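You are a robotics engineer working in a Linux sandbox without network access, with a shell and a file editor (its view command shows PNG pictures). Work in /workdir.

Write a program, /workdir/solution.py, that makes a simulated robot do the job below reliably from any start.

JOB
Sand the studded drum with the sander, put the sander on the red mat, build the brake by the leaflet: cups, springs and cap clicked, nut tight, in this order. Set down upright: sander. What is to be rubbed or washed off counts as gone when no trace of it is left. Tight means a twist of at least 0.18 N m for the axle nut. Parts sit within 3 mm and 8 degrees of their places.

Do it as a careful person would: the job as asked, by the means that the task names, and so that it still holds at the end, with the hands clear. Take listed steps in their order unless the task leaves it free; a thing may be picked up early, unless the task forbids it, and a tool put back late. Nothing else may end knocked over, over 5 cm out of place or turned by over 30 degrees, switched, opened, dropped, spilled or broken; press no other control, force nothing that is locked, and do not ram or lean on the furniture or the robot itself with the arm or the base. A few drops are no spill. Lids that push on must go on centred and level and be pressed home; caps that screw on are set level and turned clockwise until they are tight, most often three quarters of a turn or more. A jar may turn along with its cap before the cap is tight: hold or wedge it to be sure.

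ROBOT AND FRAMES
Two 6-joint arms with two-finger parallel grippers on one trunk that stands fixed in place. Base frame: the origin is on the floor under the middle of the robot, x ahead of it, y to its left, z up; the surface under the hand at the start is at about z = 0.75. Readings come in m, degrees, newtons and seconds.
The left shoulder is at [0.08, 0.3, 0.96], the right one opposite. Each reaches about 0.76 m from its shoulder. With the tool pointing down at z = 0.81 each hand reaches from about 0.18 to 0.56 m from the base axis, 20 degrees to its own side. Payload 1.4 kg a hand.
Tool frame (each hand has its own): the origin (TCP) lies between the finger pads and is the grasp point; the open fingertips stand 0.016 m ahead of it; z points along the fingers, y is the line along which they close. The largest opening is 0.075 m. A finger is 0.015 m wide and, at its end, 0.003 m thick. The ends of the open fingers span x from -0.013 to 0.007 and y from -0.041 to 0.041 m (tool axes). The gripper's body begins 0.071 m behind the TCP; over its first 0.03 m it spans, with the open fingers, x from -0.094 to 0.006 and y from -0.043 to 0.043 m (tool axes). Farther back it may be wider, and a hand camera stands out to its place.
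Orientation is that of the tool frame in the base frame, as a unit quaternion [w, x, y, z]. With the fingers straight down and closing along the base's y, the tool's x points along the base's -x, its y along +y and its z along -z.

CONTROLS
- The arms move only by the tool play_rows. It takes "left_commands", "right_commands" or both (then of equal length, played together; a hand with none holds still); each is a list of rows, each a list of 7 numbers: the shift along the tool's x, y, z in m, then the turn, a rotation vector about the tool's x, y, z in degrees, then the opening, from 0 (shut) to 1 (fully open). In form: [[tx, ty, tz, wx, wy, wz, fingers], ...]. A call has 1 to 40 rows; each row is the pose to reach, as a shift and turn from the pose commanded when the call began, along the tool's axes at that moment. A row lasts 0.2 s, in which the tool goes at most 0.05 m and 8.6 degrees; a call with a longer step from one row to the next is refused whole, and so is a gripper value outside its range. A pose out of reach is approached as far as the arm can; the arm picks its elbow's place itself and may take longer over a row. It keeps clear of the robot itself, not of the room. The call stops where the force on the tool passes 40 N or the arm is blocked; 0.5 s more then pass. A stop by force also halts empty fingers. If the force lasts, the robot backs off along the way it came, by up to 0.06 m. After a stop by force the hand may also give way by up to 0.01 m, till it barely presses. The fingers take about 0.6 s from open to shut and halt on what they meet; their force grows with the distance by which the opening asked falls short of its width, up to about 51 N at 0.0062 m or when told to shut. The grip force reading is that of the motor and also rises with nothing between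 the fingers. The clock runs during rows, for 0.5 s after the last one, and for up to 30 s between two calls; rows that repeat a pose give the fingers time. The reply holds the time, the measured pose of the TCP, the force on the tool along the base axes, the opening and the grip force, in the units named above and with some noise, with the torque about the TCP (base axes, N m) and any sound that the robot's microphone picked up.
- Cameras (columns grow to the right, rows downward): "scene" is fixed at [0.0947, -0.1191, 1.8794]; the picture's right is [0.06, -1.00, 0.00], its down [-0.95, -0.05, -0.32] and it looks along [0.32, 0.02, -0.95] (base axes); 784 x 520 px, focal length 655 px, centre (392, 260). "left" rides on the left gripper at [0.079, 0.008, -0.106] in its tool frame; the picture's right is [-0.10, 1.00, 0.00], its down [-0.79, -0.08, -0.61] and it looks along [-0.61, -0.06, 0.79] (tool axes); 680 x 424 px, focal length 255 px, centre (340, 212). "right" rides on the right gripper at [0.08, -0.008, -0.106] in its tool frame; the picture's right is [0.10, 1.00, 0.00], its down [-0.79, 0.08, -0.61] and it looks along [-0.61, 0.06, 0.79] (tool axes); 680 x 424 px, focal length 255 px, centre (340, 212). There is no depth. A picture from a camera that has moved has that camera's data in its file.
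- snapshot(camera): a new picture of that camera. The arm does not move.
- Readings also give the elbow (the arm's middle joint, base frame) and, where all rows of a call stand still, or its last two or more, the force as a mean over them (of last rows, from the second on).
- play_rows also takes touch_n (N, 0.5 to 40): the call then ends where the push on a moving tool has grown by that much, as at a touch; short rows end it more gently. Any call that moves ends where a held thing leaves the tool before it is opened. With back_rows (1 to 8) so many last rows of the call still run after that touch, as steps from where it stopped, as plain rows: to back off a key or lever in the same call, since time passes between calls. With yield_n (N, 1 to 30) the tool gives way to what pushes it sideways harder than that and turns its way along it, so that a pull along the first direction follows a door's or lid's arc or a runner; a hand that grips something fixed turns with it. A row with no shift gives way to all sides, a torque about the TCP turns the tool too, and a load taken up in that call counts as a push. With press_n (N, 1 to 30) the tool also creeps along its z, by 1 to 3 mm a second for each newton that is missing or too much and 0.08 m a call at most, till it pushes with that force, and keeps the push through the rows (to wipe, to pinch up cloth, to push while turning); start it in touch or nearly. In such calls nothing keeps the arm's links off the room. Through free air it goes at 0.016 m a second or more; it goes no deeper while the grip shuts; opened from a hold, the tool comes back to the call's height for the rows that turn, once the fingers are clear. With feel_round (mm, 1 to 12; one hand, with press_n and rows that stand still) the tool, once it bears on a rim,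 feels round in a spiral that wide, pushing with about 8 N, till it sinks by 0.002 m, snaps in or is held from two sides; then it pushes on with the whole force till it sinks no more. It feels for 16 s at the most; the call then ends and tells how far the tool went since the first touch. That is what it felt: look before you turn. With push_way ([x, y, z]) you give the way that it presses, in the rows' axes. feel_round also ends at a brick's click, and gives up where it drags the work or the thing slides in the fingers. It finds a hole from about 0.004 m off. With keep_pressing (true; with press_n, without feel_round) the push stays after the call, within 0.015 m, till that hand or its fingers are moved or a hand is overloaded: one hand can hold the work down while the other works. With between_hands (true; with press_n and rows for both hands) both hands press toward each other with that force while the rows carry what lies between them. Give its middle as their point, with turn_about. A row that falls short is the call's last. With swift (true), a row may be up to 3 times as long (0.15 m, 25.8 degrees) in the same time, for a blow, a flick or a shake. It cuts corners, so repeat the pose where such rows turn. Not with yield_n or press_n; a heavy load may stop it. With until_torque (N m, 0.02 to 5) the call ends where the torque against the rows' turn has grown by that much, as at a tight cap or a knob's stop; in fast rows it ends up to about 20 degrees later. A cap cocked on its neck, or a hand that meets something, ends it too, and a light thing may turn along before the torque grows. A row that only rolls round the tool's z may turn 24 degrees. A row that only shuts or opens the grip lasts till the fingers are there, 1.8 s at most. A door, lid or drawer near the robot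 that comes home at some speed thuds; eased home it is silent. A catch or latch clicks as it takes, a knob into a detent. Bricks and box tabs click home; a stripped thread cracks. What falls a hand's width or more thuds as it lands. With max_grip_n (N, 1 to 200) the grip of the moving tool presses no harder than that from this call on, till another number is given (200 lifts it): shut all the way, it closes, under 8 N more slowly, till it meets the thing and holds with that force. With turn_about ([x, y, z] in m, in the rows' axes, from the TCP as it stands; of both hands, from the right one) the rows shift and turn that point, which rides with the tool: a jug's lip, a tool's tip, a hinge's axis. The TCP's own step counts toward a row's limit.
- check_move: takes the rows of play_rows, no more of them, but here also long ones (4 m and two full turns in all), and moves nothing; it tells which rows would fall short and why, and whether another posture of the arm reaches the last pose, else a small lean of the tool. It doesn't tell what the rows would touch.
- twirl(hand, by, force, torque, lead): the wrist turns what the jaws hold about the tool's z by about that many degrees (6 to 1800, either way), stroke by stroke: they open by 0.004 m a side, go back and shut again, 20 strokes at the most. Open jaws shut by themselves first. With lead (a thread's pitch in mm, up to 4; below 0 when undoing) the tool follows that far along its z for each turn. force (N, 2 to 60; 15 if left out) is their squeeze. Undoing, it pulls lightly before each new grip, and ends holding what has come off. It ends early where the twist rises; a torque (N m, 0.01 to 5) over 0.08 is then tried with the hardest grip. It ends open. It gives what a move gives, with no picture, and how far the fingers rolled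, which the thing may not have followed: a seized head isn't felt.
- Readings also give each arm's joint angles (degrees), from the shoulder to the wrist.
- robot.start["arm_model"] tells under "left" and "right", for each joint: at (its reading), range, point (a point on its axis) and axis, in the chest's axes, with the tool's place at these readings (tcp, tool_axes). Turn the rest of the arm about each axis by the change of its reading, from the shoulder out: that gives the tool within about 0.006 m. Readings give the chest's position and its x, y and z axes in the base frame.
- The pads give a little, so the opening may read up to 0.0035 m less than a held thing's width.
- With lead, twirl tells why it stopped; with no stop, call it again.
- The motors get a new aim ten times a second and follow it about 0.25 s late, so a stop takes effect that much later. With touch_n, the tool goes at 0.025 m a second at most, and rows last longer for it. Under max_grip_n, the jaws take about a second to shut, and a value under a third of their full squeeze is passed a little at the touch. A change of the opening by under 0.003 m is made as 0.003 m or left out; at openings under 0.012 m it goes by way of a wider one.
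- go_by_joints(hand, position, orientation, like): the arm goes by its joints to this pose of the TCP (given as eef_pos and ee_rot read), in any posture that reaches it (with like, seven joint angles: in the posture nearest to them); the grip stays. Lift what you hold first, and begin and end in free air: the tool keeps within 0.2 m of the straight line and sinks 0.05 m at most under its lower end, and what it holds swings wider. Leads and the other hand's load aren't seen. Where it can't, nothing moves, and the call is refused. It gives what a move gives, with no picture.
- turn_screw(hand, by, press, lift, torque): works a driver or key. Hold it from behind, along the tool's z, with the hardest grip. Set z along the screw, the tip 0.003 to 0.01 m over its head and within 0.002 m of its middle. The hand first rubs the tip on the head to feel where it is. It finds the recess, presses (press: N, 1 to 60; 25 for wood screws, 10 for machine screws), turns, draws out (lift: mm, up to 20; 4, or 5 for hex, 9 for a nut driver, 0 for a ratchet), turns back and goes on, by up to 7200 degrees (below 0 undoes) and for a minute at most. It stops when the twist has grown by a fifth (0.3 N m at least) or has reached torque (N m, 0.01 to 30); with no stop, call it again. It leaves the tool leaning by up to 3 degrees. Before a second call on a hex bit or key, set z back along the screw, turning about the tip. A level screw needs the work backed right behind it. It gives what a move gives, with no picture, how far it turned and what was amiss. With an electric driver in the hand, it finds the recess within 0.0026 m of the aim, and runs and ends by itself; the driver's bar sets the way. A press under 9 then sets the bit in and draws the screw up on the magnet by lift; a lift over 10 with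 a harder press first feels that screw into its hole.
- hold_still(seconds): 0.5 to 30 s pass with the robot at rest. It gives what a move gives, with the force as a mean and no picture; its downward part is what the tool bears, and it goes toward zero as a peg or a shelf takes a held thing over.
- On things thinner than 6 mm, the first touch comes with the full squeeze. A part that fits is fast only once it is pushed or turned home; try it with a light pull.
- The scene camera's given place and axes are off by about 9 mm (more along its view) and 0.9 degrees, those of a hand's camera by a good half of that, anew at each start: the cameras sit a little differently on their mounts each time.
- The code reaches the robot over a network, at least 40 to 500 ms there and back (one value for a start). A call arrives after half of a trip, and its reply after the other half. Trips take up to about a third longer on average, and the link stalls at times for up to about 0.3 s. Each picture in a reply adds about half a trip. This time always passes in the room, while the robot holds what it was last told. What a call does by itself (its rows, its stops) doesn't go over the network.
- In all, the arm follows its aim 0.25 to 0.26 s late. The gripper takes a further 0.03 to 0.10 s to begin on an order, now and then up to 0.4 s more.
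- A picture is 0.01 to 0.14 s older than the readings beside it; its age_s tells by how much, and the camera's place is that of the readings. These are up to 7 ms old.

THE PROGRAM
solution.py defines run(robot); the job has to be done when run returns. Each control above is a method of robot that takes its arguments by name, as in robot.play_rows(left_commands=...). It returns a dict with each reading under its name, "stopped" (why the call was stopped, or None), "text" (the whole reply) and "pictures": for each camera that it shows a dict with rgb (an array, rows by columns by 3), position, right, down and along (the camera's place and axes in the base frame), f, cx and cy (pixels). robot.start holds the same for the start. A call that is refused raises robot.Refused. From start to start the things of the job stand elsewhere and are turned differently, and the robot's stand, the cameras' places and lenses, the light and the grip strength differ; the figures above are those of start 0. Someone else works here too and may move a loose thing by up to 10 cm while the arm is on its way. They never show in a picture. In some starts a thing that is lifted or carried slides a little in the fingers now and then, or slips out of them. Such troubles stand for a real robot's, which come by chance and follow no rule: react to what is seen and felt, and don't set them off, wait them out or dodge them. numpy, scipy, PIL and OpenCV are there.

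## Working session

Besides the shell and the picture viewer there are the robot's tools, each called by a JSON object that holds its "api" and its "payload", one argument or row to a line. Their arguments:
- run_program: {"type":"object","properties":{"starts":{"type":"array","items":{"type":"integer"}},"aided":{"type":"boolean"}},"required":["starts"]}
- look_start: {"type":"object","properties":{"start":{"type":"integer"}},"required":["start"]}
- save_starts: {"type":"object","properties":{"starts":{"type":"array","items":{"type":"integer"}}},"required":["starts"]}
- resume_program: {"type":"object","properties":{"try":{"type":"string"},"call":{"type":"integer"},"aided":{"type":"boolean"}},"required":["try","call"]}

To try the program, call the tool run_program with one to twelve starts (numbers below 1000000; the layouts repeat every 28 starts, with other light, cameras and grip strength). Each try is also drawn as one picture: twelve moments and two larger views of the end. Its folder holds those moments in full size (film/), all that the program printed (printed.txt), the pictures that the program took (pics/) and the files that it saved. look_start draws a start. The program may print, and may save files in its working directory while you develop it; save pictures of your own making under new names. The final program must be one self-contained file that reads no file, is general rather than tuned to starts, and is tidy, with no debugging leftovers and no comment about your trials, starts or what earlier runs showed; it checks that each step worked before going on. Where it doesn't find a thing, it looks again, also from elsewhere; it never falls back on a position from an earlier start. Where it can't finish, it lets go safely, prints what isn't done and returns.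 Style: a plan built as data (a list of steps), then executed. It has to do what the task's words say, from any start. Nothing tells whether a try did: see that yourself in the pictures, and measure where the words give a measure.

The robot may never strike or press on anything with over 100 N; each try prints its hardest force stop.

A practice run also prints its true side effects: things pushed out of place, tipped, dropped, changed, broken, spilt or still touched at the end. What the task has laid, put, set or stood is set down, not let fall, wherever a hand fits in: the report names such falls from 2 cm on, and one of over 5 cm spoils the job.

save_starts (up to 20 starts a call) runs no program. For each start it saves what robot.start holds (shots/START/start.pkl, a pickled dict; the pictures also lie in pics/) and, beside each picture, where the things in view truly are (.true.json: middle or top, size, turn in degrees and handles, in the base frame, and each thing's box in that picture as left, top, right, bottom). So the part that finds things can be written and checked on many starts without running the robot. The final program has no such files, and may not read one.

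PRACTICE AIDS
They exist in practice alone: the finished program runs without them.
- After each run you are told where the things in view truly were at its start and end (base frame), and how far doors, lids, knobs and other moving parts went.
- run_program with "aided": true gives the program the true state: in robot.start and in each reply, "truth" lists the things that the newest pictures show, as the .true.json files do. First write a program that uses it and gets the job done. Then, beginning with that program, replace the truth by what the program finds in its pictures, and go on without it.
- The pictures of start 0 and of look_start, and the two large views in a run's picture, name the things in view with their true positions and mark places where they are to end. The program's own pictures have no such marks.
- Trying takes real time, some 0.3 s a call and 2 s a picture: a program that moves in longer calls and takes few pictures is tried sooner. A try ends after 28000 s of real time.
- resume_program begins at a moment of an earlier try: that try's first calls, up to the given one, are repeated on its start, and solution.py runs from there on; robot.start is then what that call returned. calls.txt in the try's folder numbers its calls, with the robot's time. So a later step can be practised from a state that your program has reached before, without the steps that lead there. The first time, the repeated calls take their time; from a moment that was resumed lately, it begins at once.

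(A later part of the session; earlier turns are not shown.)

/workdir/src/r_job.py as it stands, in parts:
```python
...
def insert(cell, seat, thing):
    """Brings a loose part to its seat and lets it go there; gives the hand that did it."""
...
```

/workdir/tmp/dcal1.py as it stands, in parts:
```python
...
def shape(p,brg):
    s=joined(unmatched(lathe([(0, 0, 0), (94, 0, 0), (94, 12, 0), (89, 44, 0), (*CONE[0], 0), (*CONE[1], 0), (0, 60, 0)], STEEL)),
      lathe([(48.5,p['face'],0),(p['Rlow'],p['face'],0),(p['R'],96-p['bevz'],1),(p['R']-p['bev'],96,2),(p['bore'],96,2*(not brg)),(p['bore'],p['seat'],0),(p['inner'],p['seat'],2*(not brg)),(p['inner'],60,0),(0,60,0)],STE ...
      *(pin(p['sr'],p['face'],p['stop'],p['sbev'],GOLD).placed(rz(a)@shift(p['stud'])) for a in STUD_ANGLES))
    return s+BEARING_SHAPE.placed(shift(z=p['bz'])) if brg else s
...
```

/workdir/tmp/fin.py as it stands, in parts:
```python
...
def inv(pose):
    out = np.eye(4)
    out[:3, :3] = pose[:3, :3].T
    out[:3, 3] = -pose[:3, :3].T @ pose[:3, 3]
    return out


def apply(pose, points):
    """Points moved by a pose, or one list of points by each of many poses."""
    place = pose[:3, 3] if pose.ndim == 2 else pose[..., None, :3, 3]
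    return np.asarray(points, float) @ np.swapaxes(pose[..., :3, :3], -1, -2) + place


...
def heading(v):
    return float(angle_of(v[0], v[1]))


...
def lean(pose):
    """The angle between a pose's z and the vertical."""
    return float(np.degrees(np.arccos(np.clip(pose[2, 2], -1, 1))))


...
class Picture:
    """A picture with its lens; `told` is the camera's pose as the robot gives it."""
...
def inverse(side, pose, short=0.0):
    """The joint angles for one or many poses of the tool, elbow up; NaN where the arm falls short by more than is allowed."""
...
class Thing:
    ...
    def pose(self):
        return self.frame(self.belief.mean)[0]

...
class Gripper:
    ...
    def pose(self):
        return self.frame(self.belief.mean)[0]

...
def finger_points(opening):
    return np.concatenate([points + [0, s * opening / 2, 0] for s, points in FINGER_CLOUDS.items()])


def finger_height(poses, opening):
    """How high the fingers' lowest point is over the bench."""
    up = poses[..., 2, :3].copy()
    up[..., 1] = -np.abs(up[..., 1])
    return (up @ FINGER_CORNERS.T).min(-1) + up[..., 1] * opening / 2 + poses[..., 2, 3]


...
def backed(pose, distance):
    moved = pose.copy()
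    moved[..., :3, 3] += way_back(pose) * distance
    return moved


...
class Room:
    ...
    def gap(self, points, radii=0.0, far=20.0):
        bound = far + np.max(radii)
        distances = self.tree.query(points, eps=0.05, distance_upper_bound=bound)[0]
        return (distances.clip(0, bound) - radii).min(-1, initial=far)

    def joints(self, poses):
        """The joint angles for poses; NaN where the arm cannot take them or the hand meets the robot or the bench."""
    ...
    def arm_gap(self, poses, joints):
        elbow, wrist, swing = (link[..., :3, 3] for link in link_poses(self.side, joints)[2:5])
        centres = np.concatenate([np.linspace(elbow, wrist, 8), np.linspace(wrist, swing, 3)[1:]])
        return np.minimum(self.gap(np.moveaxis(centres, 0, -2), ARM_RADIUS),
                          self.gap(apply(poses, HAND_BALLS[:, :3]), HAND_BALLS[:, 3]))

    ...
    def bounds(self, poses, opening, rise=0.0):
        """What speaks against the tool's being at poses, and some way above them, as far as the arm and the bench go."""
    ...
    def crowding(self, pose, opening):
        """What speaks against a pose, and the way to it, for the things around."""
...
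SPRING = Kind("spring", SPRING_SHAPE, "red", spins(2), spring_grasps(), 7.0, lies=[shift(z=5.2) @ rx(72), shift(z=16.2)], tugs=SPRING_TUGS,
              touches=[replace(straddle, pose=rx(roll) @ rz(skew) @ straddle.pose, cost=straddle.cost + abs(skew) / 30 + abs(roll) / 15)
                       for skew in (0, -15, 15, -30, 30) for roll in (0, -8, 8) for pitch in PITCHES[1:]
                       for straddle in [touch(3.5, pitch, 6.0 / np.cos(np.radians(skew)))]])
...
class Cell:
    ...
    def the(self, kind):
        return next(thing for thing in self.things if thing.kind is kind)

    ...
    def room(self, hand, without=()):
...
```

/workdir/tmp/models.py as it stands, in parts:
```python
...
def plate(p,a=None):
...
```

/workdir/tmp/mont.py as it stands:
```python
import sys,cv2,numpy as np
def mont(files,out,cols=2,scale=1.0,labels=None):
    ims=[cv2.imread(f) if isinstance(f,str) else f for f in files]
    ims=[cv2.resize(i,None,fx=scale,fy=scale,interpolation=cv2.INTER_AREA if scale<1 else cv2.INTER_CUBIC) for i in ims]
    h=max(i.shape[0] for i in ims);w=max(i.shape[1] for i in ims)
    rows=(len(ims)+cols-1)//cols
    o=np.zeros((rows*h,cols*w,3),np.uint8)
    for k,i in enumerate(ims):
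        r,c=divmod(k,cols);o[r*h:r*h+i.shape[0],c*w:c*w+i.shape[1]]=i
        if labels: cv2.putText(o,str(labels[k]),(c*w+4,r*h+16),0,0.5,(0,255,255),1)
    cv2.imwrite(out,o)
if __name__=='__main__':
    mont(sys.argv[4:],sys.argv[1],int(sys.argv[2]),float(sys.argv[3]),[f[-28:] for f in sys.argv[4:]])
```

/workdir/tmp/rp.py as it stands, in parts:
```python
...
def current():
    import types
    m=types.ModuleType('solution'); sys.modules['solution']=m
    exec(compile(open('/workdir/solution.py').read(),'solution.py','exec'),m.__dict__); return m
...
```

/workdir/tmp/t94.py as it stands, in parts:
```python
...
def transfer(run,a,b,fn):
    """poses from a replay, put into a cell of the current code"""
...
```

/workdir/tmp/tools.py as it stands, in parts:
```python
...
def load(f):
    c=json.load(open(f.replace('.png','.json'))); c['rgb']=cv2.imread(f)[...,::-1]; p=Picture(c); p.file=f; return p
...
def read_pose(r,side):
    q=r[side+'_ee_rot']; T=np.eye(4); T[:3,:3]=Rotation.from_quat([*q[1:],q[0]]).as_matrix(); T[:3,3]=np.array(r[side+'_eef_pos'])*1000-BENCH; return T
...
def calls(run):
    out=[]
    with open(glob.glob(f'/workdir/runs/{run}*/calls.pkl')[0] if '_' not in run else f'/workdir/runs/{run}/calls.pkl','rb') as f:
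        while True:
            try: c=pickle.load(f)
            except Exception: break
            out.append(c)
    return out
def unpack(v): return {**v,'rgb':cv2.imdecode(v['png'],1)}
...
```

```bash
cd /workdir; cat > tmp/t101.py <<'EOF'
import sys; sys.path.insert(0,'/workdir/tmp')
import os; os.chdir('/workdir')
from tools import *
import rp
S=rp.current()
np.set_printoptions(precision=1,suppress=True,linewidth=200)
run,a,b=sys.argv[1],int(sys.argv[2]),int(sys.argv[3]); side=sys.argv[4] if len(sys.argv)>4 else 'left'
n=0
for name,kw,r in calls(run):
    if name in('view','overlay'): continue
    if name=='start': 
        mount=S.inv(S.read_pose(r,side))@S.Picture(unpack(r['pictures'][side]) if 'png' in r['pictures'][side] else r['pictures'][side]).told; continue
    n+=1
    if a<=n<=b:
        if name=='snapshot':
            if kw['camera']!=side: continue
            p=S.Picture(unpack(r['pictures'][side])).told@S.inv(mount)
            print(n,'   snap      ',p[:3,3],S.inverse(side,p),r['pictures'][side]['age_s'])
        else: print(n,name[:6],r['clock'],len(kw.get(side+'_commands',[])),S.read_pose(r,side)[:3,3],np.delete(r[side+'_joint angles'],2),np.array(r[side+'_ft_force']),r['stopped'] or '',[k for k in r if 'reach' in k])
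    if n>b: break
EOF
python tmp/t101.py 083_start144 1129 1147; python tmp/t101.py 083_start144 1166 1187;  python tmp/t101.py 083_start122 1154 1157
```

```text
1129 play_r 1959.3 30 [764.1 373.9  71.5] [ -7.4  78.6  30.8  13.5  81.3 -10.3] [-7.3 -0.8  1. ]  []
1130    snap       [764.8 374.1  74.9] [ -7.4  77.9  31.7  12.7  81.3 -10.3] 0.045
1131 play_r 1961.3 2 [763.2 372.6  55.5] [ -7.3  81.6  27.5  14.9  81.1 -10.3] [-6.3 -1.   0.9]  []
1132    snap       [762.6 372.9  55.8] [ -7.4  80.8  29.   14.1  81.1 -10.3] 0.021
1133 play_r 1962.7 1 [763.6 375.   51.7] [ -7.6  82.9  25.7  15.5  80.7 -10.4] [-7.3 -1.6  1.1]  []
1134 play_r 1963.7 1 [761.2 378.4  42.6] [ -7.8  84.6  23.5  17.1  81.3 -10.6] [ 4.8  0.4 -1.2]  []
1135 play_r 1964.6 1 [764.8 380.4  68.1] [ -8.   82.6  22.8  18.3  80.9 -10.3] [-7.  -0.4 -0.1]  []
1136 play_r 1966.6 6 [763.8 375.7  30.6] [ -7.6  86.3  23.2  14.8  80.9 -10.4] [-1.9 -0.5  0.5]  []
1137 play_r 1967.5 1 [766.4 372.9  33.8] [ -7.4  86.6  22.4  14.7  81.  -10.4] [-6.7  0.1  2.7]  []
1138 play_r 1968.6 1 [755.2 373.3  11.1] [ -7.5  86.4  25.8  14.6  81.1 -10.4] [ 6.3  0.5 -3.7]  []
1139 play_r 1969.6 1 [767.9 377.2  43.8] [ -7.7  84.4  25.3  13.1  81.  -10.4] [-4.2 -0.4  0.4]  []
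1140 play_r 1970.5 1 [767.2 377.4  38.5] [ -7.7  85.9  23.2  14.2  81.  -10.5] [0.2 0.  1.2]  []
1141 play_r 1971.4 1 [760.5 377.5  17.7] [ -7.8  87.   24.1  14.2  81.1 -10.5] [4.3 0.1 1.1]  []
1142 play_r 1972.5 1 [767.8 380.3  52.5] [ -7.9  84.1  23.8  14.7  81.1 -10.3] [-1.3 -0.4 -0.2]  []
1143 play_r 1973.6 1 [767.  380.3  57. ] [ -7.9  83.8  23.3  15.9  81.1 -10.2] [ 0.5 -0.3 -0.2]  []
1144 play_r 1975.2 4 [763.4 379.7  96.1] [ -7.9  79.2  23.5  20.6  81.  -10.1] [-4.4 -1.  -1. ]  []
1145 play_r 1977.9 5 [752.4 384.7  85.2] [-11.6  76.5  32.1  16.   65.  -21.1] [ 8.   1.6 -0.4]  []
1146    snap       [752.  385.2  85.2] [-11.6  76.1  33.   15.4  64.9 -21. ] 0.041
1147 play_r 1979.5 1 [752.4 384.8  94.3] [-11.6  75.   33.6  15.3  64.9 -21.1] [-7.6 -2.5  0.8]  []
1166 play_r 2011.3 1 [760.8 375.1  26. ] [-6.2 83.5 29.9 11.  88.3 -5.1] [ 3.6 -0.4 -0.4]  []
1167 play_r 2012.3 1 [760.7 375.1  26. ] [-6.2 83.1 30.9 10.2 88.4 -5.1] [6.7 1.  1.3]  []
1168 play_r 2013.9 4 [762.4 375.6  68.3] [-6.2 79.4 29.  15.4 88.4 -5. ] [ 7.9  2.1 -1.7]  []
1169 play_r 2015.2 2 [761.4 376.8  71.1] [-6.3 79.  28.9 16.1 88.2 -5.1] [-6.2 -0.4  0.2]  []
1170    snap       [760.7 377.   71.1] [-6.4 78.4 30.2 15.4 88.2 -5.1] 0.033
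1171 play_r 2016.8 2 [766.3 374.1  58. ] [-6.  81.4 27.8 13.7 88.6 -4.9] [-5.7  0.3  1.8]  []
1172    snap       [765.5 374.4  58.3] [-6.  80.6 29.4 12.9 88.6 -4.9] 0.043
1173 play_r 2018.4 1 [762.8 371.2  48.9] [-5.8 81.7 28.6 13.8 88.6 -4.9] [-7.7 -0.8  0.8]  []
1174 play_r 2019.3 1 [762.1 372.3  48.4] [-6.  81.6 28.6 13.9 88.4 -5. ] [-8.5 -0.9  1. ]  []
1175 play_r 2020.2 1 [763.8 373.2  49.8] [-6.  82.7 26.3 15.1 88.5 -4.9] [-1.9  0.5  0.4]  []
1176 play_r 2021.5 3 [761.2 374.4  25.9] [-6.1 84.6 27.5 12.7 88.6 -4.9] [-0.9 -0.1  0.3]  []
1177 play_r 2022.5 1 [773.4 375.2  53.4] [-6.  84.3 24.4 12.4 88.6 -5. ] [-6.2 -0.8  2.5]  []
1178 play_r 2023.6 1 [763.6 374.3  25.7] [-6.1 85.2 26.8 11.9 88.5 -5. ] [ 3.4 -0.1 -0.7]  []
1179 play_r 2024.5 1 [761.2 375.1  28.8] [-6.2 84.2 27.5 12.9 88.5 -4.8] [-4.8 -0.3  0.4]  []
1180 play_r 2025.6 1 [768.6 376.6  41.9] [-6.2 84.3 25.8 12.3 88.5 -4.9] [ 4.9  0.3 -1.2]  []
1181 play_r 2026.8 1 [763.2 374.1  25.4] [-6.  84.2 29.  10.6 88.6 -4.9] [ 5.8  0.  -1.9]  []
1182 play_r 2027.8 1 [767.4 372.6  42.8] [-5.9 83.6 26.9 12.3 88.6 -5. ] [-7.2 -1.3  1.8]  []
1183 play_r 2028.9 1 [766.7 372.5  39.6] [-5.9 84.9 24.4 14.1 88.4 -5.1] [ 3.8  0.3 -1.3]  []
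1184 play_r 2030.5 4 [761.8 371.5  79.6] [-5.9 80.8 23.  20.9 88.3 -5. ] [-11.7  -1.    0. ]  []
1185 play_r 2031.8 2 [758.1 371.2  40.7] [-5.8 83.6 25.  17.7 88.9 -5. ] [ 8.2  0.8 -1.8]  []
1186    snap       [756.7 371.3  39.5] [-5.8 82.7 27.1 16.6 88.9 -5. ] 0.033
1187 play_r 2033.2 1 [757.6 371.3  39.5] [-5.8 83.8 24.8 17.9 89.  -4.9] [ 4.3 -0.1 -0.8]  []
1154 play_r 2231.7 19 [757.7 299.1  76.3] [ -2.6  79.3  26.1  20.8  75.9 -10.6] [3.  0.2 1.6]  []
1155    snap       [757.4 299.4  77. ] [ -2.6  78.3  28.2  19.7  75.9 -10.6] 0.126
1156 play_r 2233.7 1 [755.3 299.2  65.2] [ -2.6  80.8  24.7  22.   75.8 -10.7] [-1.7 -0.6 -0.3]  []
1157 play_r 2235.4 4 [754.5 297.6 115.2] [ -2.5  77.   21.8  27.7  75.8 -10.7] [-2.4 -0.5 -0.1]  []
```

```bash
cd /workdir; python - <<'EOF'
import json,glob,numpy as np
for s in range(28):
    T={}
    for f in glob.glob(f'shots/{s}/pics/*.true.json'):
        d=json.load(open(f)); d=d if isinstance(d,list) else d.get('things',d)
        for t in d:
            c=t.get('centre') or t.get('top')
            if c: T[(t['name'],round(c[0],2),round(c[1],2))]=t
    out=[]
    for (n,_,_),t in T.items():
        c=np.array(t.get('centre') or t.get('top'))*1000
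        d=min(np.hypot(c[0]-60,c[1]-300),np.hypot(c[0]-60,c[1]+300))
        if d>600 and c[1]>-420 and not any(k in n for k in('disc','leaflet','plate')): out.append(f"{n}({c[0]:.0f},{c[1]:.0f}) {d:.0f}")
    print(s,'; '.join(out))
EOF
tmp/lg 083_139 405 640 "" 200 | grep -v "look . plate:[0-9./]* f\|moved" | head -100
```

```text
0 return spring(724,267) 665
1 return spring(738,347) 680
2 
3 
4 return spring(680,239) 623; dust cap(769,375) 713
5 dust cap(711,340) 652
6 
7 spacer tube(652,-104) 624; dust cap(713,447) 669
8 wheel cylinder(772,255) 713; dust cap(706,373) 650
9 wheel cylinder(757,262) 698
10 dust cap(769,292) 709
11 dust cap(689,398) 637
12 wheel cylinder(662,298) 602
13 dust cap(635,478) 602
14 wheel cylinder(692,442) 648
15 wheel bearing(676,434) 630
16 wheel cylinder(790,369) 733; return spring(681,127) 645; dust cap(683,387) 629
17 return spring(661,79) 640
18 
19 dust cap(737,352) 679
20 dust cap(716,249) 658
21 wheel cylinder(795,331) 736; return spring(778,400) 725
22 studded drum(663,164) 618
23 
24 dust cap(639,470) 603
25 spacer tube(685,248) 627; return spring(708,381) 653; dust cap(667,534) 651
26 wheel cylinder(781,299) 721; return spring(653,120) 620
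27 spacer tube(634,-3) 646; return spring(705,288) 645
[408] roll 24 4.8 4.6 T[705,288,4]/70/72
[408] roll -168 4.4 -2.6 T[705,288,4]/70/72
[408] again 0 spring False 1.97 [706.9 293.1 4 ]
[408] roll -120 4.6 2.8 T[705,288,4]/70/72
[408] perched False 2.04 [709.9 291.6 4.1 61.9 43.1 59.3]
[408] choose 3.1 left 60.9
[408] choose 3.1 left 60.9
[410] look l spring:0.75/104 f0.67 s2.8 
[412] look l spring:0.75/88 f0.64 s3.3 
[424] took spring left off [1.8 0.9 -0.5 -0.2 0.5 -0.1] opening 0.0 [1 -0.7 7.5]
[424] tug [-7.4 -39.3 0 ] 0
[427] FAILED click the near spring in the spring was out of reach and has been drawn nearer fit:3118 insert:3063 fetch:1861 tug:1768
[436] roll -78 2.9 -2.8 T[706,288,4]/71/72
[436] roll -60 2.9 2.5 T[706,288,4]/71/72
[436] again 0 spring False 1.94 [707.7 292.7 4.2]
[436] roll -66 3.9 3.5 T[706,288,4]/71/72
[436] roll -36 3.7 2.7 T[706,288,4]/71/72
[436] roll -30 3.6 3.4 T[706,288,4]/71/72
[436] perched False 2.03 [711.5 291.8 3.5 62.7 44.6 60.8]
[436] choose inf left 122.7
[436] choose inf left 122.7
[436] FAILED click the near spring in the spring is out of reach fit:3118 insert:3063 fetch:1868
[442] roll -72 2.7 2.4 T[706,288,4]/71/72
[442] roll -156 4.1 -2.8 T[706,288,4]/71/72
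[442] roll 84 2.7 2.4 T[706,288,4]/71/72
[442] again 0 spring False 1.93 [706.9 292.4 4.2]
[442] roll -72 3.6 3.5 T[706,288,4]/71/72
[442] roll -132 4.2 -1.3 T[706,288,4]/71/72
[442] roll 60 3.6 3.5 T[706,288,4]/71/72
[442] perched False 2.02 [711.3 291.5 3.5 64.6 45.9 60.3]
[442] choose inf left 122.7
[442] choose inf left 122.7
[442] FAILED click the near spring in the spring is out of reach fit:3118 insert:3063 fetch:1868
[448] roll -90 5.3 4.8 T[706,288,4]/71/72
[448] roll -150 3.8 -2.8 T[706,288,4]/71/72
[448] roll 96 5.4 5.2 T[706,288,4]/71/72
[448] again 0 spring False 1.94 [706.9 292.3 4.2]
[448] roll 24 5.4 5.3 T[706,288,4]/71/72
[448] roll -120 4.0 1.3 T[706,288,4]/71/72
[448] roll -24 5.3 5.2 T[706,288,4]/71/72
[448] perched False 2.04 [710.7 290.9 3.7 61.8 43.9 60.6]
[448] choose 4.8 left 62.7
[448] choose 5.4 left 66.6
[448] choose 6.8 left 60.9
[448] choose 7.2 left 62.7
[448] choose 8.7 left 66.6
[448] choose 8.8 left 64.6
[448] choose 9.8 left 60.9
[448] choose 10.4 left 58.0
[448] FAILED click the near spring in the spring is out of reach fit:3118 insert:3063 fetch:1868
[454] roll -84 5.0 4.3 T[706,288,4]/71/72
[454] roll -150 3.6 -2.9 T[706,288,4]/71/72
[454] roll 90 4.9 4.5 T[706,288,4]/71/72
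[454] again 0 spring False 1.92 [706.5 292.3 4.2]
[454] roll -84 5.1 4.8 T[706,288,4]/71/72
[454] roll -108 3.8 1.2 T[706,288,4]/71/72
[454] roll -36 5.0 4.7 T[706,288,4]/71/72
[454] perched False 2.03 [710.1 291.1 3.8 61.5 43.8 60.5]
[454] choose 3.9 left 58.7
[456] look l spring:0.77/101 f0.83 s1.5 
[458] look l spring:0.77/84 f0.65 s2.1 
[470] took spring left off [2.4 -0.5 0.5 0.1 0.3 0 ] opening 0.0 [-1.9 0.5 8.6]
[470] tug [-7.5 -39.3 0 ] 0
[473] FAILED click the near spring in the spring was out of reach and has been drawn nearer fit:3118 insert:3063 fetch:1861 tug:1768
[482] roll -84 4.9 4.7 T[706,288,4]/71/72
[482] roll -60 4.7 -2.9 T[706,288,4]/71/72
[482] roll -84 2.9 1.3 T[706,288,4]/71/72
[482] again 0 spring False 1.95 [706.6 292.7 4.2]
[482] roll 24 5.1 5.1 T[706,288,4]/71/72
[482] perched False 2.06 [710.1 291.4 4.4 62.1 44.2 60.2]
[482] choose 3.5 left 60.9
[484] look l spring:0.75/101 f0.62 s0.9 
[486] look l spring:0.74/91 f0.62 s2.0 
[498] took spring left off [1.5 -0 -0.2 0 0.4 -0 ] opening 0.0 [-0.9 0 8.3]
[498] tug [-7.5 -39.3 0 ] 0
[501] FAILED click the near spring in the spring was out of reach and has been drawn nearer fit:3118 insert:3063 fetch:1861 tug:1768
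[510] roll 24 3.2 3.2 T[706,288,4]/71/72
[510] roll -78 2.7 -2.6 T[706,288,4]/71/72
[510] roll -60 3.2 2.6 T[706,288,4]/71/72
[510] again 0 spring False 1.94 [707.1 293 4.2]
[510] roll -72 4.1 3.5 T[706,288,4]/71/72
[510] perched False 2.02 [710.9 292 4 62.1 44 60.8]
[510] choose 3.0 left 60.9
[512] look l spring:0.75/106 f0.64 s2.5 
[514] look l spring:0.75/88 f0.64 s3.1 
[520] took spring left off [0.9 1.2 0.8 0 0 0.2] opening 0.0 [-6.2 -0.1 5.2]
[520] tug [-7.4 -39.3 0 ] 0
[523] FAILED click the near spring in the spring was out of reach and has been drawn nearer fit:3118 insert:3063 fetch:1861 tug:1768
[532] roll -138 2.4 -2.9 T[705,287,4]/71/72
[532] roll 24 2.6 2.6 T[705,287,4]/71/72
[532] again 0 spring False 1.92 [707.2 292 4.3]
[532] roll -48 3.8 3.5 T[705,287,4]/71/72
[532] roll -30 3.6 3.4 T[705,287,4]/71/72
[532] roll -48 3.5 2.1 T[705,287,4]/71/72
[532] perched False 2.02 [711.4 291 3.5 61.8 43.9 61 ]
[532] choose inf left 122.7
[532] choose inf left 122.7
[532] FAILED click the near spring in the spring is out of reach fit:3118 insert:3063 fetch:1868
[538] roll -90 5.4 4.2 T[705,287,4]/71/72
[538] roll -150 3.5 -3.0 T[705,287,4]/71/72
```

```bash
cd /workdir; tmp/lg 083_139 340 430 "" 200 | grep -v "look . plate:[0-9./]* f\|moved\|roll" | head -40; python tmp/t101.py 083_start139 409 428; python tmp/ov.py 083_start139 410,412,456,458 "cols=2,size=500"; python - <<'EOF'
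import cv2,numpy as np
a=cv2.imread('/workdir/tmp/m1.png'); b=cv2.imread('/workdir/shots/27/pics/000_scene.png')
b=cv2.resize(b[60:420,130:560],None,fx=1.6,fy=1.6)
o=np.zeros((max(a.shape[0],b.shape[0]),a.shape[1]+b.shape[1],3),np.uint8); o[:a.shape[0],:a.shape[1]]=a; o[:b.shape[0],a.shape[1]:]=b
cv2.imwrite('/workdir/tmp/m1.png',o)
EOF
```

```text
[341] slip? spring 0.74 0.78 [0.5 -0.1 1 -1.3 0.9 0.4] [2.5 0 -0.8 -9 -0.2 0.1]
[341] look l spring:0.74/96 f0.74 s1.4 
[343] down [-1.4 0.6 0.7] [-1.9 0.3 6.6]
[347] look l spring:0.81/155 f0.73 s1.9 
[347] route spring 1.9 39 l929@[427 14 17]:0.7 l929@[631 124 67]:1.2
[349] look l spring:0.80/129 f0.75 s1.8 
[351] look l spring:0.81/128 f0.79 s3.3 
[356] took spring left off [-1.1 -0.3 -0.4 0.1 -0.1 -0.2] opening 8.4 [0.9 -0.5 -0.3]
[358] look l spring:0.79/61 f0.83 s1.6 
[358] route spring 1.3 1 l1@[426 15 52]:0.0 l1@[631 124 67]:1.3
[360] look l plate:0.66/379 spring:0.80/61 f0.66 s2.6 
[364] look l plate:0.69/332 spring:0.79/53 f0.64 s4.3 
[365] sink [0 0.] 3.0 [-0.2 -0.1 0 ] [-0.1 -0 0.1] [-1.6 0.6 5.4] T[632,120,63]/90/0 
[366] bear 14 [-4.7 0.3 6.2] [0.1 -0.4 -1.1]
[367] bear 20 [-2.5 0.9 3.7] [0.3 -2 -0 ]
[368] HEARD snap
[368] bear 25 [3.9 -0.1 0.2] [0.5 -0.6 -0.3]
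[373] look l plate:0.66/369 spring:0.80/112 f0.65 s3.7 
[373] saved before 9 373
[373] STEP 9 click the near spring in t 755.1 cpu 99.1
[373] choose inf left 122.7
[373] choose inf left 122.7
[373] FAILED click the near spring in the spring is out of reach fit:3118 insert:3063 fetch:1868
[381] again 0 spring False 1.95 [706.1 292.8 3.9]
[381] perched False 2.02 [708.8 290.8 4.3 61.8 43.3 58.8]
[381] choose 2.3 left 58.0
[381] choose 3.0 left 60.9
[383] look l spring:0.73/107 f0.68 s2.8 
[385] look l spring:0.75/89 f0.63 s2.6 
[396] took spring left off [2.4 0.6 0 -0 0.4 -0 ] opening 0.0 [-2.4 -0.5 6 ]
[396] tug [-7.5 -39.3 0 ] 0
[399] FAILED click the near spring in the spring was out of reach and has been drawn nearer fit:3118 insert:3063 fetch:1861 tug:1768
[408] again 0 spring False 1.97 [706.9 293.1 4 ]
[408] perched False 2.04 [709.9 291.6 4.1 61.9 43.1 59.3]
[408] choose 3.1 left 60.9
[408] choose 3.1 left 60.9
[410] look l spring:0.75/104 f0.67 s2.8 
[412] look l spring:0.75/88 f0.64 s3.3 
[424] took spring left off [1.8 0.9 -0.5 -0.2 0.5 -0.1] opening 0.0 [1 -0.7 7.5]
[424] tug [-7.4 -39.3 0 ] 0
409 play_r 821.5 29 [727.9 314.3  71.4] [-1.4 66.5 51.  10.9 89.2 -0.3] [-1.4 -0.6  1.2]  []
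410    snap       [726.9 314.2  71.9] [-1.4 66.1 51.7 10.6 89.3 -0.3] 0.031
411 play_r 822.8 3 [726.9 312.4  36.1] [-2.5 73.6 42.7 16.1 83.3 -2.9] [-4.5 -0.3  0.8]  []
412    snap       [725.9 312.1  36.7] [-2.5 73.1 43.5 15.8 83.3 -2.9] 0.051
413 play_r 823.8 1 [726.4 316.   31.3] [-2.  74.8 40.6 17.9 87.1 -2.5] [-9.5 -0.3  1.8]  []
414 play_r 824.7 1 [728.3 310.6  34.6] [-1.5 74.7 40.5 17.6 86.9 -2.6] [ 1.   0.1 -0.5]  []
415 play_r 825.6 1 [727.  313.5  38.6] [-1.8 74.2 40.3 18.6 86.7 -2.7] [-5.4  0.2  0.8]  []
416 play_r 827.0 4 [728.6 314.5  19.4] [-1.9 76.1 41.4 15.1 86.6 -2.9] [-3.1  0.9  3.4]  []
417 play_r 827.8 1 [730.8 314.7  19.9] [-1.9 76.6 40.2 15.3 86.5 -2.6] [-4.4 -1.6  1.9]  []
418 play_r 828.5 1 [731.  315.   20.5] [-2.  76.4 40.6 14.9 86.6 -2.7] [ 6.4 -0.7  2.6]  []
419 play_r 829.3 1 [730.9 315.2  19.6] [-2.  76.5 40.8 14.8 86.6 -2.7] [ 2.2 -0.2  4.4]  []
420 play_r 830.1 1 [730.7 315.2  19.3] [-2.  76.5 40.8 14.8 86.6 -2.7] [-5.3 -1.   4.1]  []
421 play_r 830.9 1 [731.3 315.1  20.2] [-2.  77.  39.5 15.9 86.5 -2.7] [ 4.2 -0.4  2.4]  []
422 play_r 831.6 1 [731.1 315.7  20.9] [-2.  76.6 40.1 15.4 86.6 -2.7] [ 4.3 -0.5  0.7]  []
423 play_r 832.8 3 [730.2 315.6  17.9] [-2.  76.6 40.9 14.7 86.4 -2.7] [ 0.4 -0.3  8. ]  []
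424 play_r 833.6 1 [730.2 315.6  17.8] [-2.  76.6 40.9 14.7 86.4 -2.7] [ 1.  -0.7  7.5]  []
425 play_r 835.8 8 [726.8 300.1  20.2] [ 0.5 73.6 47.1 10.3 91.8 -0.7] [2.2 3.  2.3]  []
426 play_r 836.5 1 [727.  302.7  20.6] [ 0.4 73.4 47.6  9.9 92.3 -0.7] [-2.5  1.2  2.1]  []
427 play_r 837.7 3 [723.  303.1  30.7] [ 0.4 72.1 46.9 13.1 92.4 -0.5] [ 1.6 -0.2 -1.2]  []
428 play_r 838.5 1 [721.4 303.   30.5] [ 0.4 72.1 46.5 14.1 92.5 -0.2] [-2.1  0.6 -0.4]  []
```

View /workdir/tmp/m1.png

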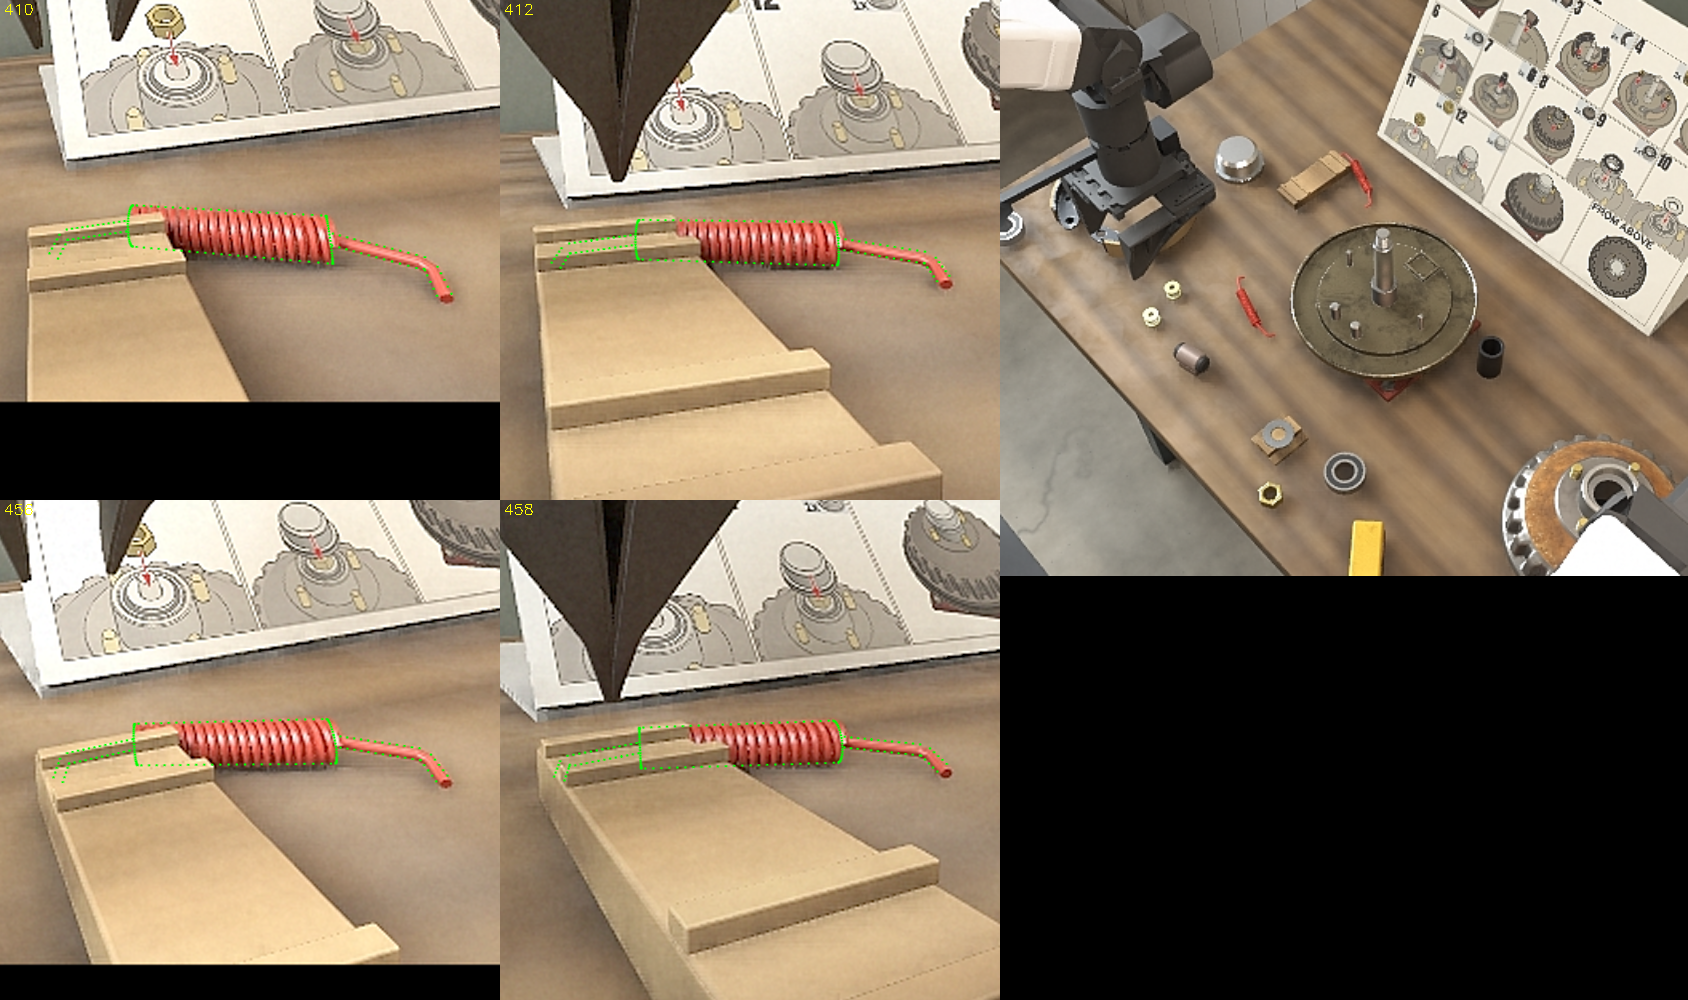

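```bash
cd /workdir; ls -d runs/*_start{27,55,83,111,139}; for r in $(ls -d runs/0[6-8]*_start{27,55,83,111} 2>/dev/null); do echo $r; grep -E "tug|took spring|again . spring|END" $r/log.txt | cut -c1-130 | head -30; done; cat tmp/t72.py; sed -n 1,40p tmp/t94.py; grep -n "SPRING\|HOOK" src/f_parts.py
```

```text
runs/061_start27
runs/075_start111
runs/077_start111
runs/083_start139
runs/061_start27
[324] took spring left off [-1.  -3.4 -2.5  0.7  0.1 -0.2] opening 8.6 [ 0.6 -0.4  6.4]
[343] took spring left off [ 1.   0.4 -0.1 -0.   0.3 -0.1] opening 8.4 [ 0.3 -0.6 -0.7]
[385] took spring left off [ 1.9  0.7 -3.5 -0.1  0.6 -0. ] opening 0.0 [-2.7  0.2  8.1]
[385] tug [-55.   1.   0.]
[388] FAILED click the near spring in the spring was out of reach and has been drawn nearer fit:2707 insert:2690 fetch:1642 tug:16
[403] took spring left off [-0.7 -2.6 -1.2  0.6  0.2 -0.2] opening 8.6 [0.5 1.5 4.9]
[403] tug [-54.8   4.5   0. ]
[406] FAILED click the near spring in the spring was out of reach and has been drawn nearer fit:2707 insert:2690 fetch:1642 tug:16
[420] took spring left off [-1.6 -2.2 -0.7  0.2 -0.2 -0.4] opening 8.6 [-3.6  1.2  6.3]
[420] tug [-36.3  16.8   0. ]
[423] FAILED click the near spring in the spring was out of reach and has been drawn nearer fit:2707 insert:2690 fetch:1642 tug:16
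[439] took spring left off [-3.4 -1.4  0.3  0.5 -0.8 -0. ] opening 8.4 [ 0.4 -0.1  2.9]
[458] took spring left off [-0.4  0.1 -0.7 -0.1 -0.1  0.1] opening 8.4 [0.5 0.1 0.3]
[785] FAILED press the outer bearing into the hub the bearing is out of reach fit:2707 insert:2690 fetch:1648 tug:1589 best_hold:1
[1140] END ok
runs/075_start111
[528] END failed 3 no free way for the left hand
runs/077_start111
[28] END ok
from t3 import *
import t3
def LOG(*a): print(*a)
import tools, vw
tools.LOG=LOG; vw.LOG=LOG
cell=state('069_start72',399)
sp=min([t for t in cell.things if t.kind is SPRING],key=lambda t:t.pose[1,3])
print(sp.pose.round(2), cell.plate.pose[:3,3])
rooms={h:cell.room(h,[sp]) for h in cell.hands}
out=[]
for h in cell.hands:
  R=rooms[h]
  for g in SPRING_TUGS:
    for t in SPRING.turns:
        T=sp.pose@t@g.pose; op=min(g.width+7,75)
        b=R.bounds(T[None],np.array([op]))[0]
        if b<np.inf: out.append((b+g.cost,R.crowding(T,op),g.width,apply(T,GRIP_POINT),lean(T),finger_height(T,op),heading(T[:3,2]),R.arm_gap(T,R.joints(T)),R.joints(T)))
for o in sorted(out,key=lambda o:o[0]+o[1])[:12]: print(*[np.round(a,1) if not isinstance(a,tuple) else a for a in o])
import sys; sys.path.insert(0,'tmp')
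import rp,numpy as np,time,pickle,io
def transfer(run,a,b,fn):
    """poses from a replay, put into a cell of the current code"""
    m0,c0,(args,kw)=rp.grab(run,a,b,fn)
    import glob
    n=max(k for k in (int(f.split('_')[-1][:-4]) for f in glob.glob(f'/workdir/runs/{run}/state_*.pkl')) if k<=a)
    m=rp.current(); robot=rp.Replay([],0,0); m._DBG['robot']=robot; m._DBG['log']=sys.stdout
    cell=m.load_state(robot,f'/workdir/runs/{run}/state_{n}.pkl')
    for h in cell.hands: h.held=None; h.parked=True
    for t,t0 in zip(cell.things,c0.things):
        if t0.kind in m0.TIPPED: t.kind=m.TIPPED[m0.TIPPED.index(t0.kind)]
        if not t0.holder and t is not cell.plate: t.put(t0.pose,m.RESTING)
    return m,cell
if __name__=='__main__':
  m,cell=transfer('078_start112',180,182,'route')
  th=next(t for t in cell.things if t.kind in m.TIPPED)
  leaning = m.shift(z=-m.apply(m.rx(-70), th.kind.points)[:, 2].min()) @ m.rx(-70)
  spots = np.array([spot for spot, _ in m.bench_spots(cell, th)])
  t0=time.time(); print(m.route(cell,th,spots@leaning,0) is not None, time.time()-t0)
  m,cell=transfer('078_start119',447,449,'route')
  seat=m.PLAN[10].seat
  for th in [t for t in cell.things if t.kind is m.BEARING]:
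    t0=time.time(); print(th.pose[:3,3], m.route(cell,th,cell.plate.pose@seat.poses,seat.entry+seat.clear) is not None, time.time()-t0)
6:ANCHOR, HOLD_DOWN, SPRING_HOLE, POCKET = (-55.2, 16.1), (0.1, 56.45), (37.0, 43.3), 56.0
39:SPRING_HOOK = rod((24, 0, 0.2), (42.6, 0, -5.05), 1.3, RED) + rod((42.6, 0, -5.05), (43.3, 0, -13), 1.3, RED)
40:SPRING_COIL = lathe([(0, -24, 0), (5.1, -24, 1), (5.1, 24, 1), (0, 24, 0)], RED).placed(ry(90))
41:SPRING_SHAPE = joined(SPRING_COIL, SPRING_HOOK, SPRING_HOOK.placed(rz(180)))
42:HOOK_LINE = np.array([(s * 43, 0, z) for s in (1, -1) for z in np.linspace(-5.5, -12, 5)])ls: cannot access 'runs/*_start55': No such file or directory
ls: cannot access 'runs/*_start83': No such file or directory
```

```bash
cd /workdir; tmp/b 17 >/dev/null; cat > tmp/t102.py <<'EOF'
import sys; sys.path.insert(0,'tmp')
from t94 import *
np.set_printoptions(precision=1,suppress=True,linewidth=200)
m,cell=transfer('083_start139',373,374,'route')
sp=max([t for t in cell.things if t.kind is m.SPRING],key=lambda t:t.pose[0,3])
print(sp.pose.round(2), cell.plate.pose[:3,3], cell.the(m.RACK).pose[:3,3], cell.the(m.LEAFLET).pose[:3,3], m.heading(cell.the(m.LEAFLET).pose[:3,0]))
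h=cell.hands[0]; R=cell.room(h,[sp]); out=[]
for g in m.SPRING_TUGS:
    for t in m.SPRING.turns:
        T=sp.pose@t@g.pose; op=min(g.width+7,75)
        b=R.bounds(T[None],np.array([op]))[0]
        if b<np.inf:
            fg=R.gap(m.apply(np.stack([m.backed(T, back) for back in range(0, 41, 10)]), m.finger_points(op)), far=6).min()
            out.append((b+g.cost,R.crowding(T,op),g.width,m.apply(T,m.GRIP_POINT),m.lean(T),m.finger_height(T,op),m.heading(T[:3,2]),R.arm_gap(T,R.joints(T)),fg,R.joints(T)))
for o in sorted(out,key=lambda o:o[0]+min(o[1],5))[:60]: print(*[np.round(a,1) if not isinstance(a,tuple) else a for a in o])
EOF
OMP_NUM_THREADS=1 python tmp/t102.py 2>&1 | tail -66
```

```text
[[  0.35  -0.85  -0.38 709.59]
 [  0.93   0.32   0.14 289.54]
 [  0.    -0.41   0.91   5.2 ]
 [  0.     0.     0.     1.  ]] [594.21 123.78  -0.02] [662.82 323.08  -0.01] [875.6  118.11   0.13] 3.422081941653234
```

```bash
cd /workdir; sed -i "s/transfer('083_start139',373,374,'route')/transfer('083_start139',373,374,'route'); sp=max([t for t in cell.things if t.kind is m.SPRING],key=lambda t:t.pose[0,3]); sp.put(m.shift(708.8,290.8,4.3)@m.turn([61.8,43.3,58.8]),m.RESTING)/" tmp/t102.py; OMP_NUM_THREADS=1 python tmp/t102.py 2>&1 | tail -66
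```

```text
[[  0.36  -0.29   0.89 708.8 ]
 [  0.93   0.13  -0.34 290.8 ]
 [ -0.01   0.95   0.32   4.3 ]
 [  0.     0.     0.     1.  ]] [594.21 123.78  -0.02] [662.82 323.08  -0.01] [875.6  118.11   0.13] 3.422081941653234
2.1 0 0 [707.8 255.9   8. ] 129.5 0.5 -21.8 20.0 6.0 [  0.7  67.4  62.5   1.9  73.9 -12.7]
2.1 0 0 [708.4 257.8   8. ] 129.7 0.4 -11.8 20.0 6.0 [ 2.4 66.2 65.3 -1.1 82.7 -4.9]
2.1 0 0 [708.5 257.8   8. ] 133.7 0.4 -11.9 20.0 6.0 [ 2.5 68.6 57.7  8.2 83.2 -5.2]
2.1 0 0 [708.  255.8   8. ] 133.5 0.5 -21.9 20.0 6.0 [  1.1  70.   54.6  11.3  75.  -13.5]
2.2 0.1 0 [708.6 259.8   7.9] 129.9 0.4 -1.9 13.9 6.0 [ 4.2 66.  65.9 -1.5 91.7  2.7]
2.4 0 0 [708.7 257.8   7.9] 137.7 0.4 -12.1 20.0 6.0 [ 2.7 72.3 47.7 18.5 83.7 -5.6]
2.6 0 0 [708.1 255.7   8. ] 137.5 0.5 -22.0 20.0 6.0 [  1.4  73.9  44.2  21.7  76.2 -14.2]
2.7 0.1 0 [707.1 254.    8. ] 133.4 0.5 -31.8 14.5 6.0 [ -0.3  72.7  48.5  17.4  67.3 -22.3]
2.2 0.5 0 [708.8 259.8   7.9] 133.9 0.4 -2.0 11.1 6.0 [ 4.1 68.3 58.2  7.7 91.5  2.8]
2.4 0.5 0 [706.9 254.    8. ] 129.4 0.5 -31.7 11.2 6.0 [ -0.9  69.8  57.    7.9  65.4 -21.1]
2.5 0.6 0 [708.9 259.8   7.9] 137.8 0.4 -2.1 10.6 6.0 [ 4.  72.  48.3 18.  91.2  2.8]
2.7 0.5 0 [732.4 321.4   7. ] 129.9 -0.5 -1.9 11.1 6.0 [-2.3 72.4 52.7  5.2 86.8 -1.4]
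3.3 0.1 0 [732.5 321.4   7. ] 133.9 -0.5 -2.0 14.2 6.0 [-2.2 76.4 41.9 16.  86.9 -1.6]
2.9 0.5 0 [732.2 323.4   7. ] 130.0 -0.6 8.1 11.1 5.5 [-0.6 72.7 52.1  5.9 95.7  6.1]
3.6 0 0 [707.2 253.9   8. ] 137.4 0.5 -31.9 19.4 6.0 [  0.3  77.6  36.3  28.5  69.2 -23.3]
3.6 0.1 0 [732.4 323.5   7. ] 134.0 -0.6 8.0 14.3 6.0 [-0.8 76.8 41.1 16.8 95.2  6.4]
2.7 1.1 0 [732.2 319.4   7. ] 129.7 -0.5 -11.8 6.4 6.0 [-4.  73.5 50.4  7.3 77.9 -9.1]
3.5 0.9 0 [732.3 319.4   7. ] 133.7 -0.5 -11.9 7.9 6.0 [-3.7 77.8 38.9 18.5 78.8 -9.7]
3.0 1.6 0 [705.7 252.4   8. ] 129.3 0.5 -41.6 3.1 6.0 [ -2.2  74.1  47.3  17.6  57.6 -30.5]
3.9 1.3 0 [705.8 252.3   8. ] 133.3 0.5 -41.7 5.0 6.0 [ -1.5  78.1  36.8  27.8  60.1 -31.9]
1.7 inf 42.0 [706.8 289.7   7.7] 130.3 -0.1 28.2 -11.1 0.3 [  6.6  70.3  55.2  10.8 115.7  25.4]
1.7 inf 47.0 [706.6 290.1   7.7] 130.2 -0.2 18.1 -4.4 0.2 [  4.8  67.2  62.4   3.3 107.3  16.6]
1.7 inf 47.0 [706.8 290.2   7.7] 134.2 -0.2 18.0 -9.3 0.2 [  4.4  69.7  54.7  12.4 105.8  17.4]
2.0 inf 42.0 [706.9 289.8   7.7] 134.3 -0.1 28.1 -21.3 0.2 [  5.9  73.4  46.5  20.2 113.5  26.5]
2.1 inf 42.0 [701.7 276.7   7.9] 130.3 0.1 28.2 -11.3 2.6 [  8.   69.4  57.   10.5 116.6  26.5]
2.1 inf 47.0 [701.7 277.1   7.9] 134.2 0.0 18.0 -20.3 0.4 [  5.8  68.6  56.9  11.7 106.7  18.4]
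2.1 inf 47.0 [701.6 277.    7.9] 130.2 0.0 18.1 -10.7 0.3 [  6.2  66.3  64.3   2.7 108.3  17.6]
2.2 inf 47.0 [706.9 290.2   7.7] 138.2 -0.2 17.9 -9.2 0.1 [  3.9  73.7  44.4  22.6 104.3  18. ]
2.3 inf 37.0 [707.  289.4   7.7] 130.5 -0.0 38.2 -11.5 0.3 [  8.   76.1  42.2  23.1 123.3  35.3]
2.3 inf 42.0 [701.9 276.8   7.9] 134.3 0.1 28.1 -21.4 2.4 [  7.3  72.2  48.8  19.6 114.4  27.7]
2.4 inf 47.0 [701.9 277.1   7.9] 138.2 0.0 17.9 -21.3 0.2 [  5.3  72.2  47.4  21.5 105.1  19.1]
2.6 inf 0 [708.5 261.9   7.9] 130.0 0.4 8.1 -6.2 6.0 [  5.9  66.7  64.1   0.5 100.6  10.4]
2.6 inf 37.0 [702.  276.4   7.9] 130.5 0.2 38.2 -12.8 6.0 [  9.4  75.1  44.2  22.9 124.1  36.6]
2.6 inf 0 [708.6 261.9   7.9] 134.0 0.4 8.0 -12.0 6.0 [ 5.6 69.1 56.3  9.8 99.7 10.9]
2.6 inf 32.0 [695.3 259.9   8.2] 130.3 0.4 28.2 -11.6 6.0 [  9.8  68.4  58.8  10.4 117.9  28. ]
2.6 inf 35.0 [695.2 260.3   8.2] 134.2 0.4 18.0 -21.5 6.0 [  7.6  67.3  59.3  10.9 108.   19.8]
2.6 inf 35.0 [695.1 260.3   8.2] 130.2 0.4 18.1 -11.2 4.3 [  8.1  65.2  66.3   2.2 109.7  18.9]
2.7 inf 32.0 [695.4 260.    8.2] 134.3 0.4 28.1 -21.9 6.0 [  9.1  70.9  51.2  19.1 115.5  29.2]
2.8 inf 35.0 [695.4 260.4   8.2] 138.2 0.4 17.9 -18.4 6.0 [  7.1  70.6  50.5  20.4 106.3  20.6]
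2.8 inf 26.0 [692.7 253.4   8.3] 130.3 0.6 28.2 -13.2 2.4 [ 10.5  68.   59.4  10.4 118.4  28.6]
2.8 inf 27.5 [692.7 253.8   8.3] 134.2 0.5 18.0 -21.6 2.5 [  8.3  66.9  60.1  10.7 108.5  20.4]
2.8 inf 27.5 [692.6 253.7   8.3] 130.2 0.5 18.1 -11.3 0.5 [  8.8  64.9  67.    2.  110.2  19.5]
2.9 inf 26.0 [692.9 253.4   8.3] 134.3 0.6 28.1 -21.8 5.3 [  9.8  70.5  52.   19.  116.   29.8]
2.9 inf 27.5 [692.9 253.8   8.3] 138.2 0.5 17.9 -23.0 6.0 [  7.8  70.   51.5  20.  106.7  21.1]
3.0 inf 0 [708.8 261.9   7.9] 138.0 0.4 7.9 -12.5 6.0 [ 5.3 73.  46.1 20.1 98.7 11.3]
3.0 inf 29.0 [695.5 259.6   8.2] 130.5 0.5 38.2 -13.1 6.0 [ 11.2  74.   46.1  23.1 125.2  38.3]
3.0 inf 0 [731.6 317.4   7.1] 129.5 -0.5 -21.8 -15.8 5.3 [ -5.5  76.1  44.5  12.7  69.3 -17.1]
3.1 inf 24.5 [693.  253.    8.3] 130.5 0.6 38.2 -12.1 6.0 [ 11.9  73.7  46.7  23.2 125.6  39. ]
3.2 inf 42.0 [702.  276.8   7.9] 138.3 0.1 27.9 -20.1 2.2 [  6.6  76.7  37.5  30.  112.1  28.6]
3.2 inf 42.0 [707.  289.9   7.7] 138.3 -0.1 27.9 -18.3 0.2 [  5.3  78.6  33.7  31.4 111.3  27.4]
3.3 inf 32.0 [695.5 260.    8.2] 138.3 0.4 27.9 -22.6 6.0 [  8.4  74.8  41.1  28.9 113.1  30.2]
3.4 inf 26.0 [693.  253.5   8.3] 138.3 0.6 27.9 -22.8 6.0 [  9.1  74.3  42.2  28.6 113.5  30.8]
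3.7 inf 37.0 [702.1 276.4   7.9] 134.5 0.2 38.1 -22.0 6.0 [  8.6  79.5  33.   33.1 121.2  37.9]
3.7 inf 37.0 [707.1 289.5   7.7] 134.5 -0.0 38.1 -21.7 0.1 [  7.2  81.3  29.4  34.2 120.4  36.6]
3.8 inf 29.0 [695.6 259.6   8.2] 134.5 0.5 38.1 -22.1 6.0 [ 10.4  77.8  36.2  32.4 122.2  39.6]
3.9 inf 24.5 [693.1 253.1   8.3] 134.5 0.6 38.1 -22.3 6.0 [ 11.1  77.3  37.2  32.4 122.6  40.3]
4.5 inf 0 [731.7 317.4   7.1] 133.5 -0.5 -21.9 -14.4 6.0 [ -5.1  81.9  30.1  25.2  70.8 -18.2]
4.6 inf 0 [730.7 315.6   7.1] 129.4 -0.4 -31.7 -23.4 5.0 [ -6.9  82.   31.7  23.2  61.2 -26. ]
```

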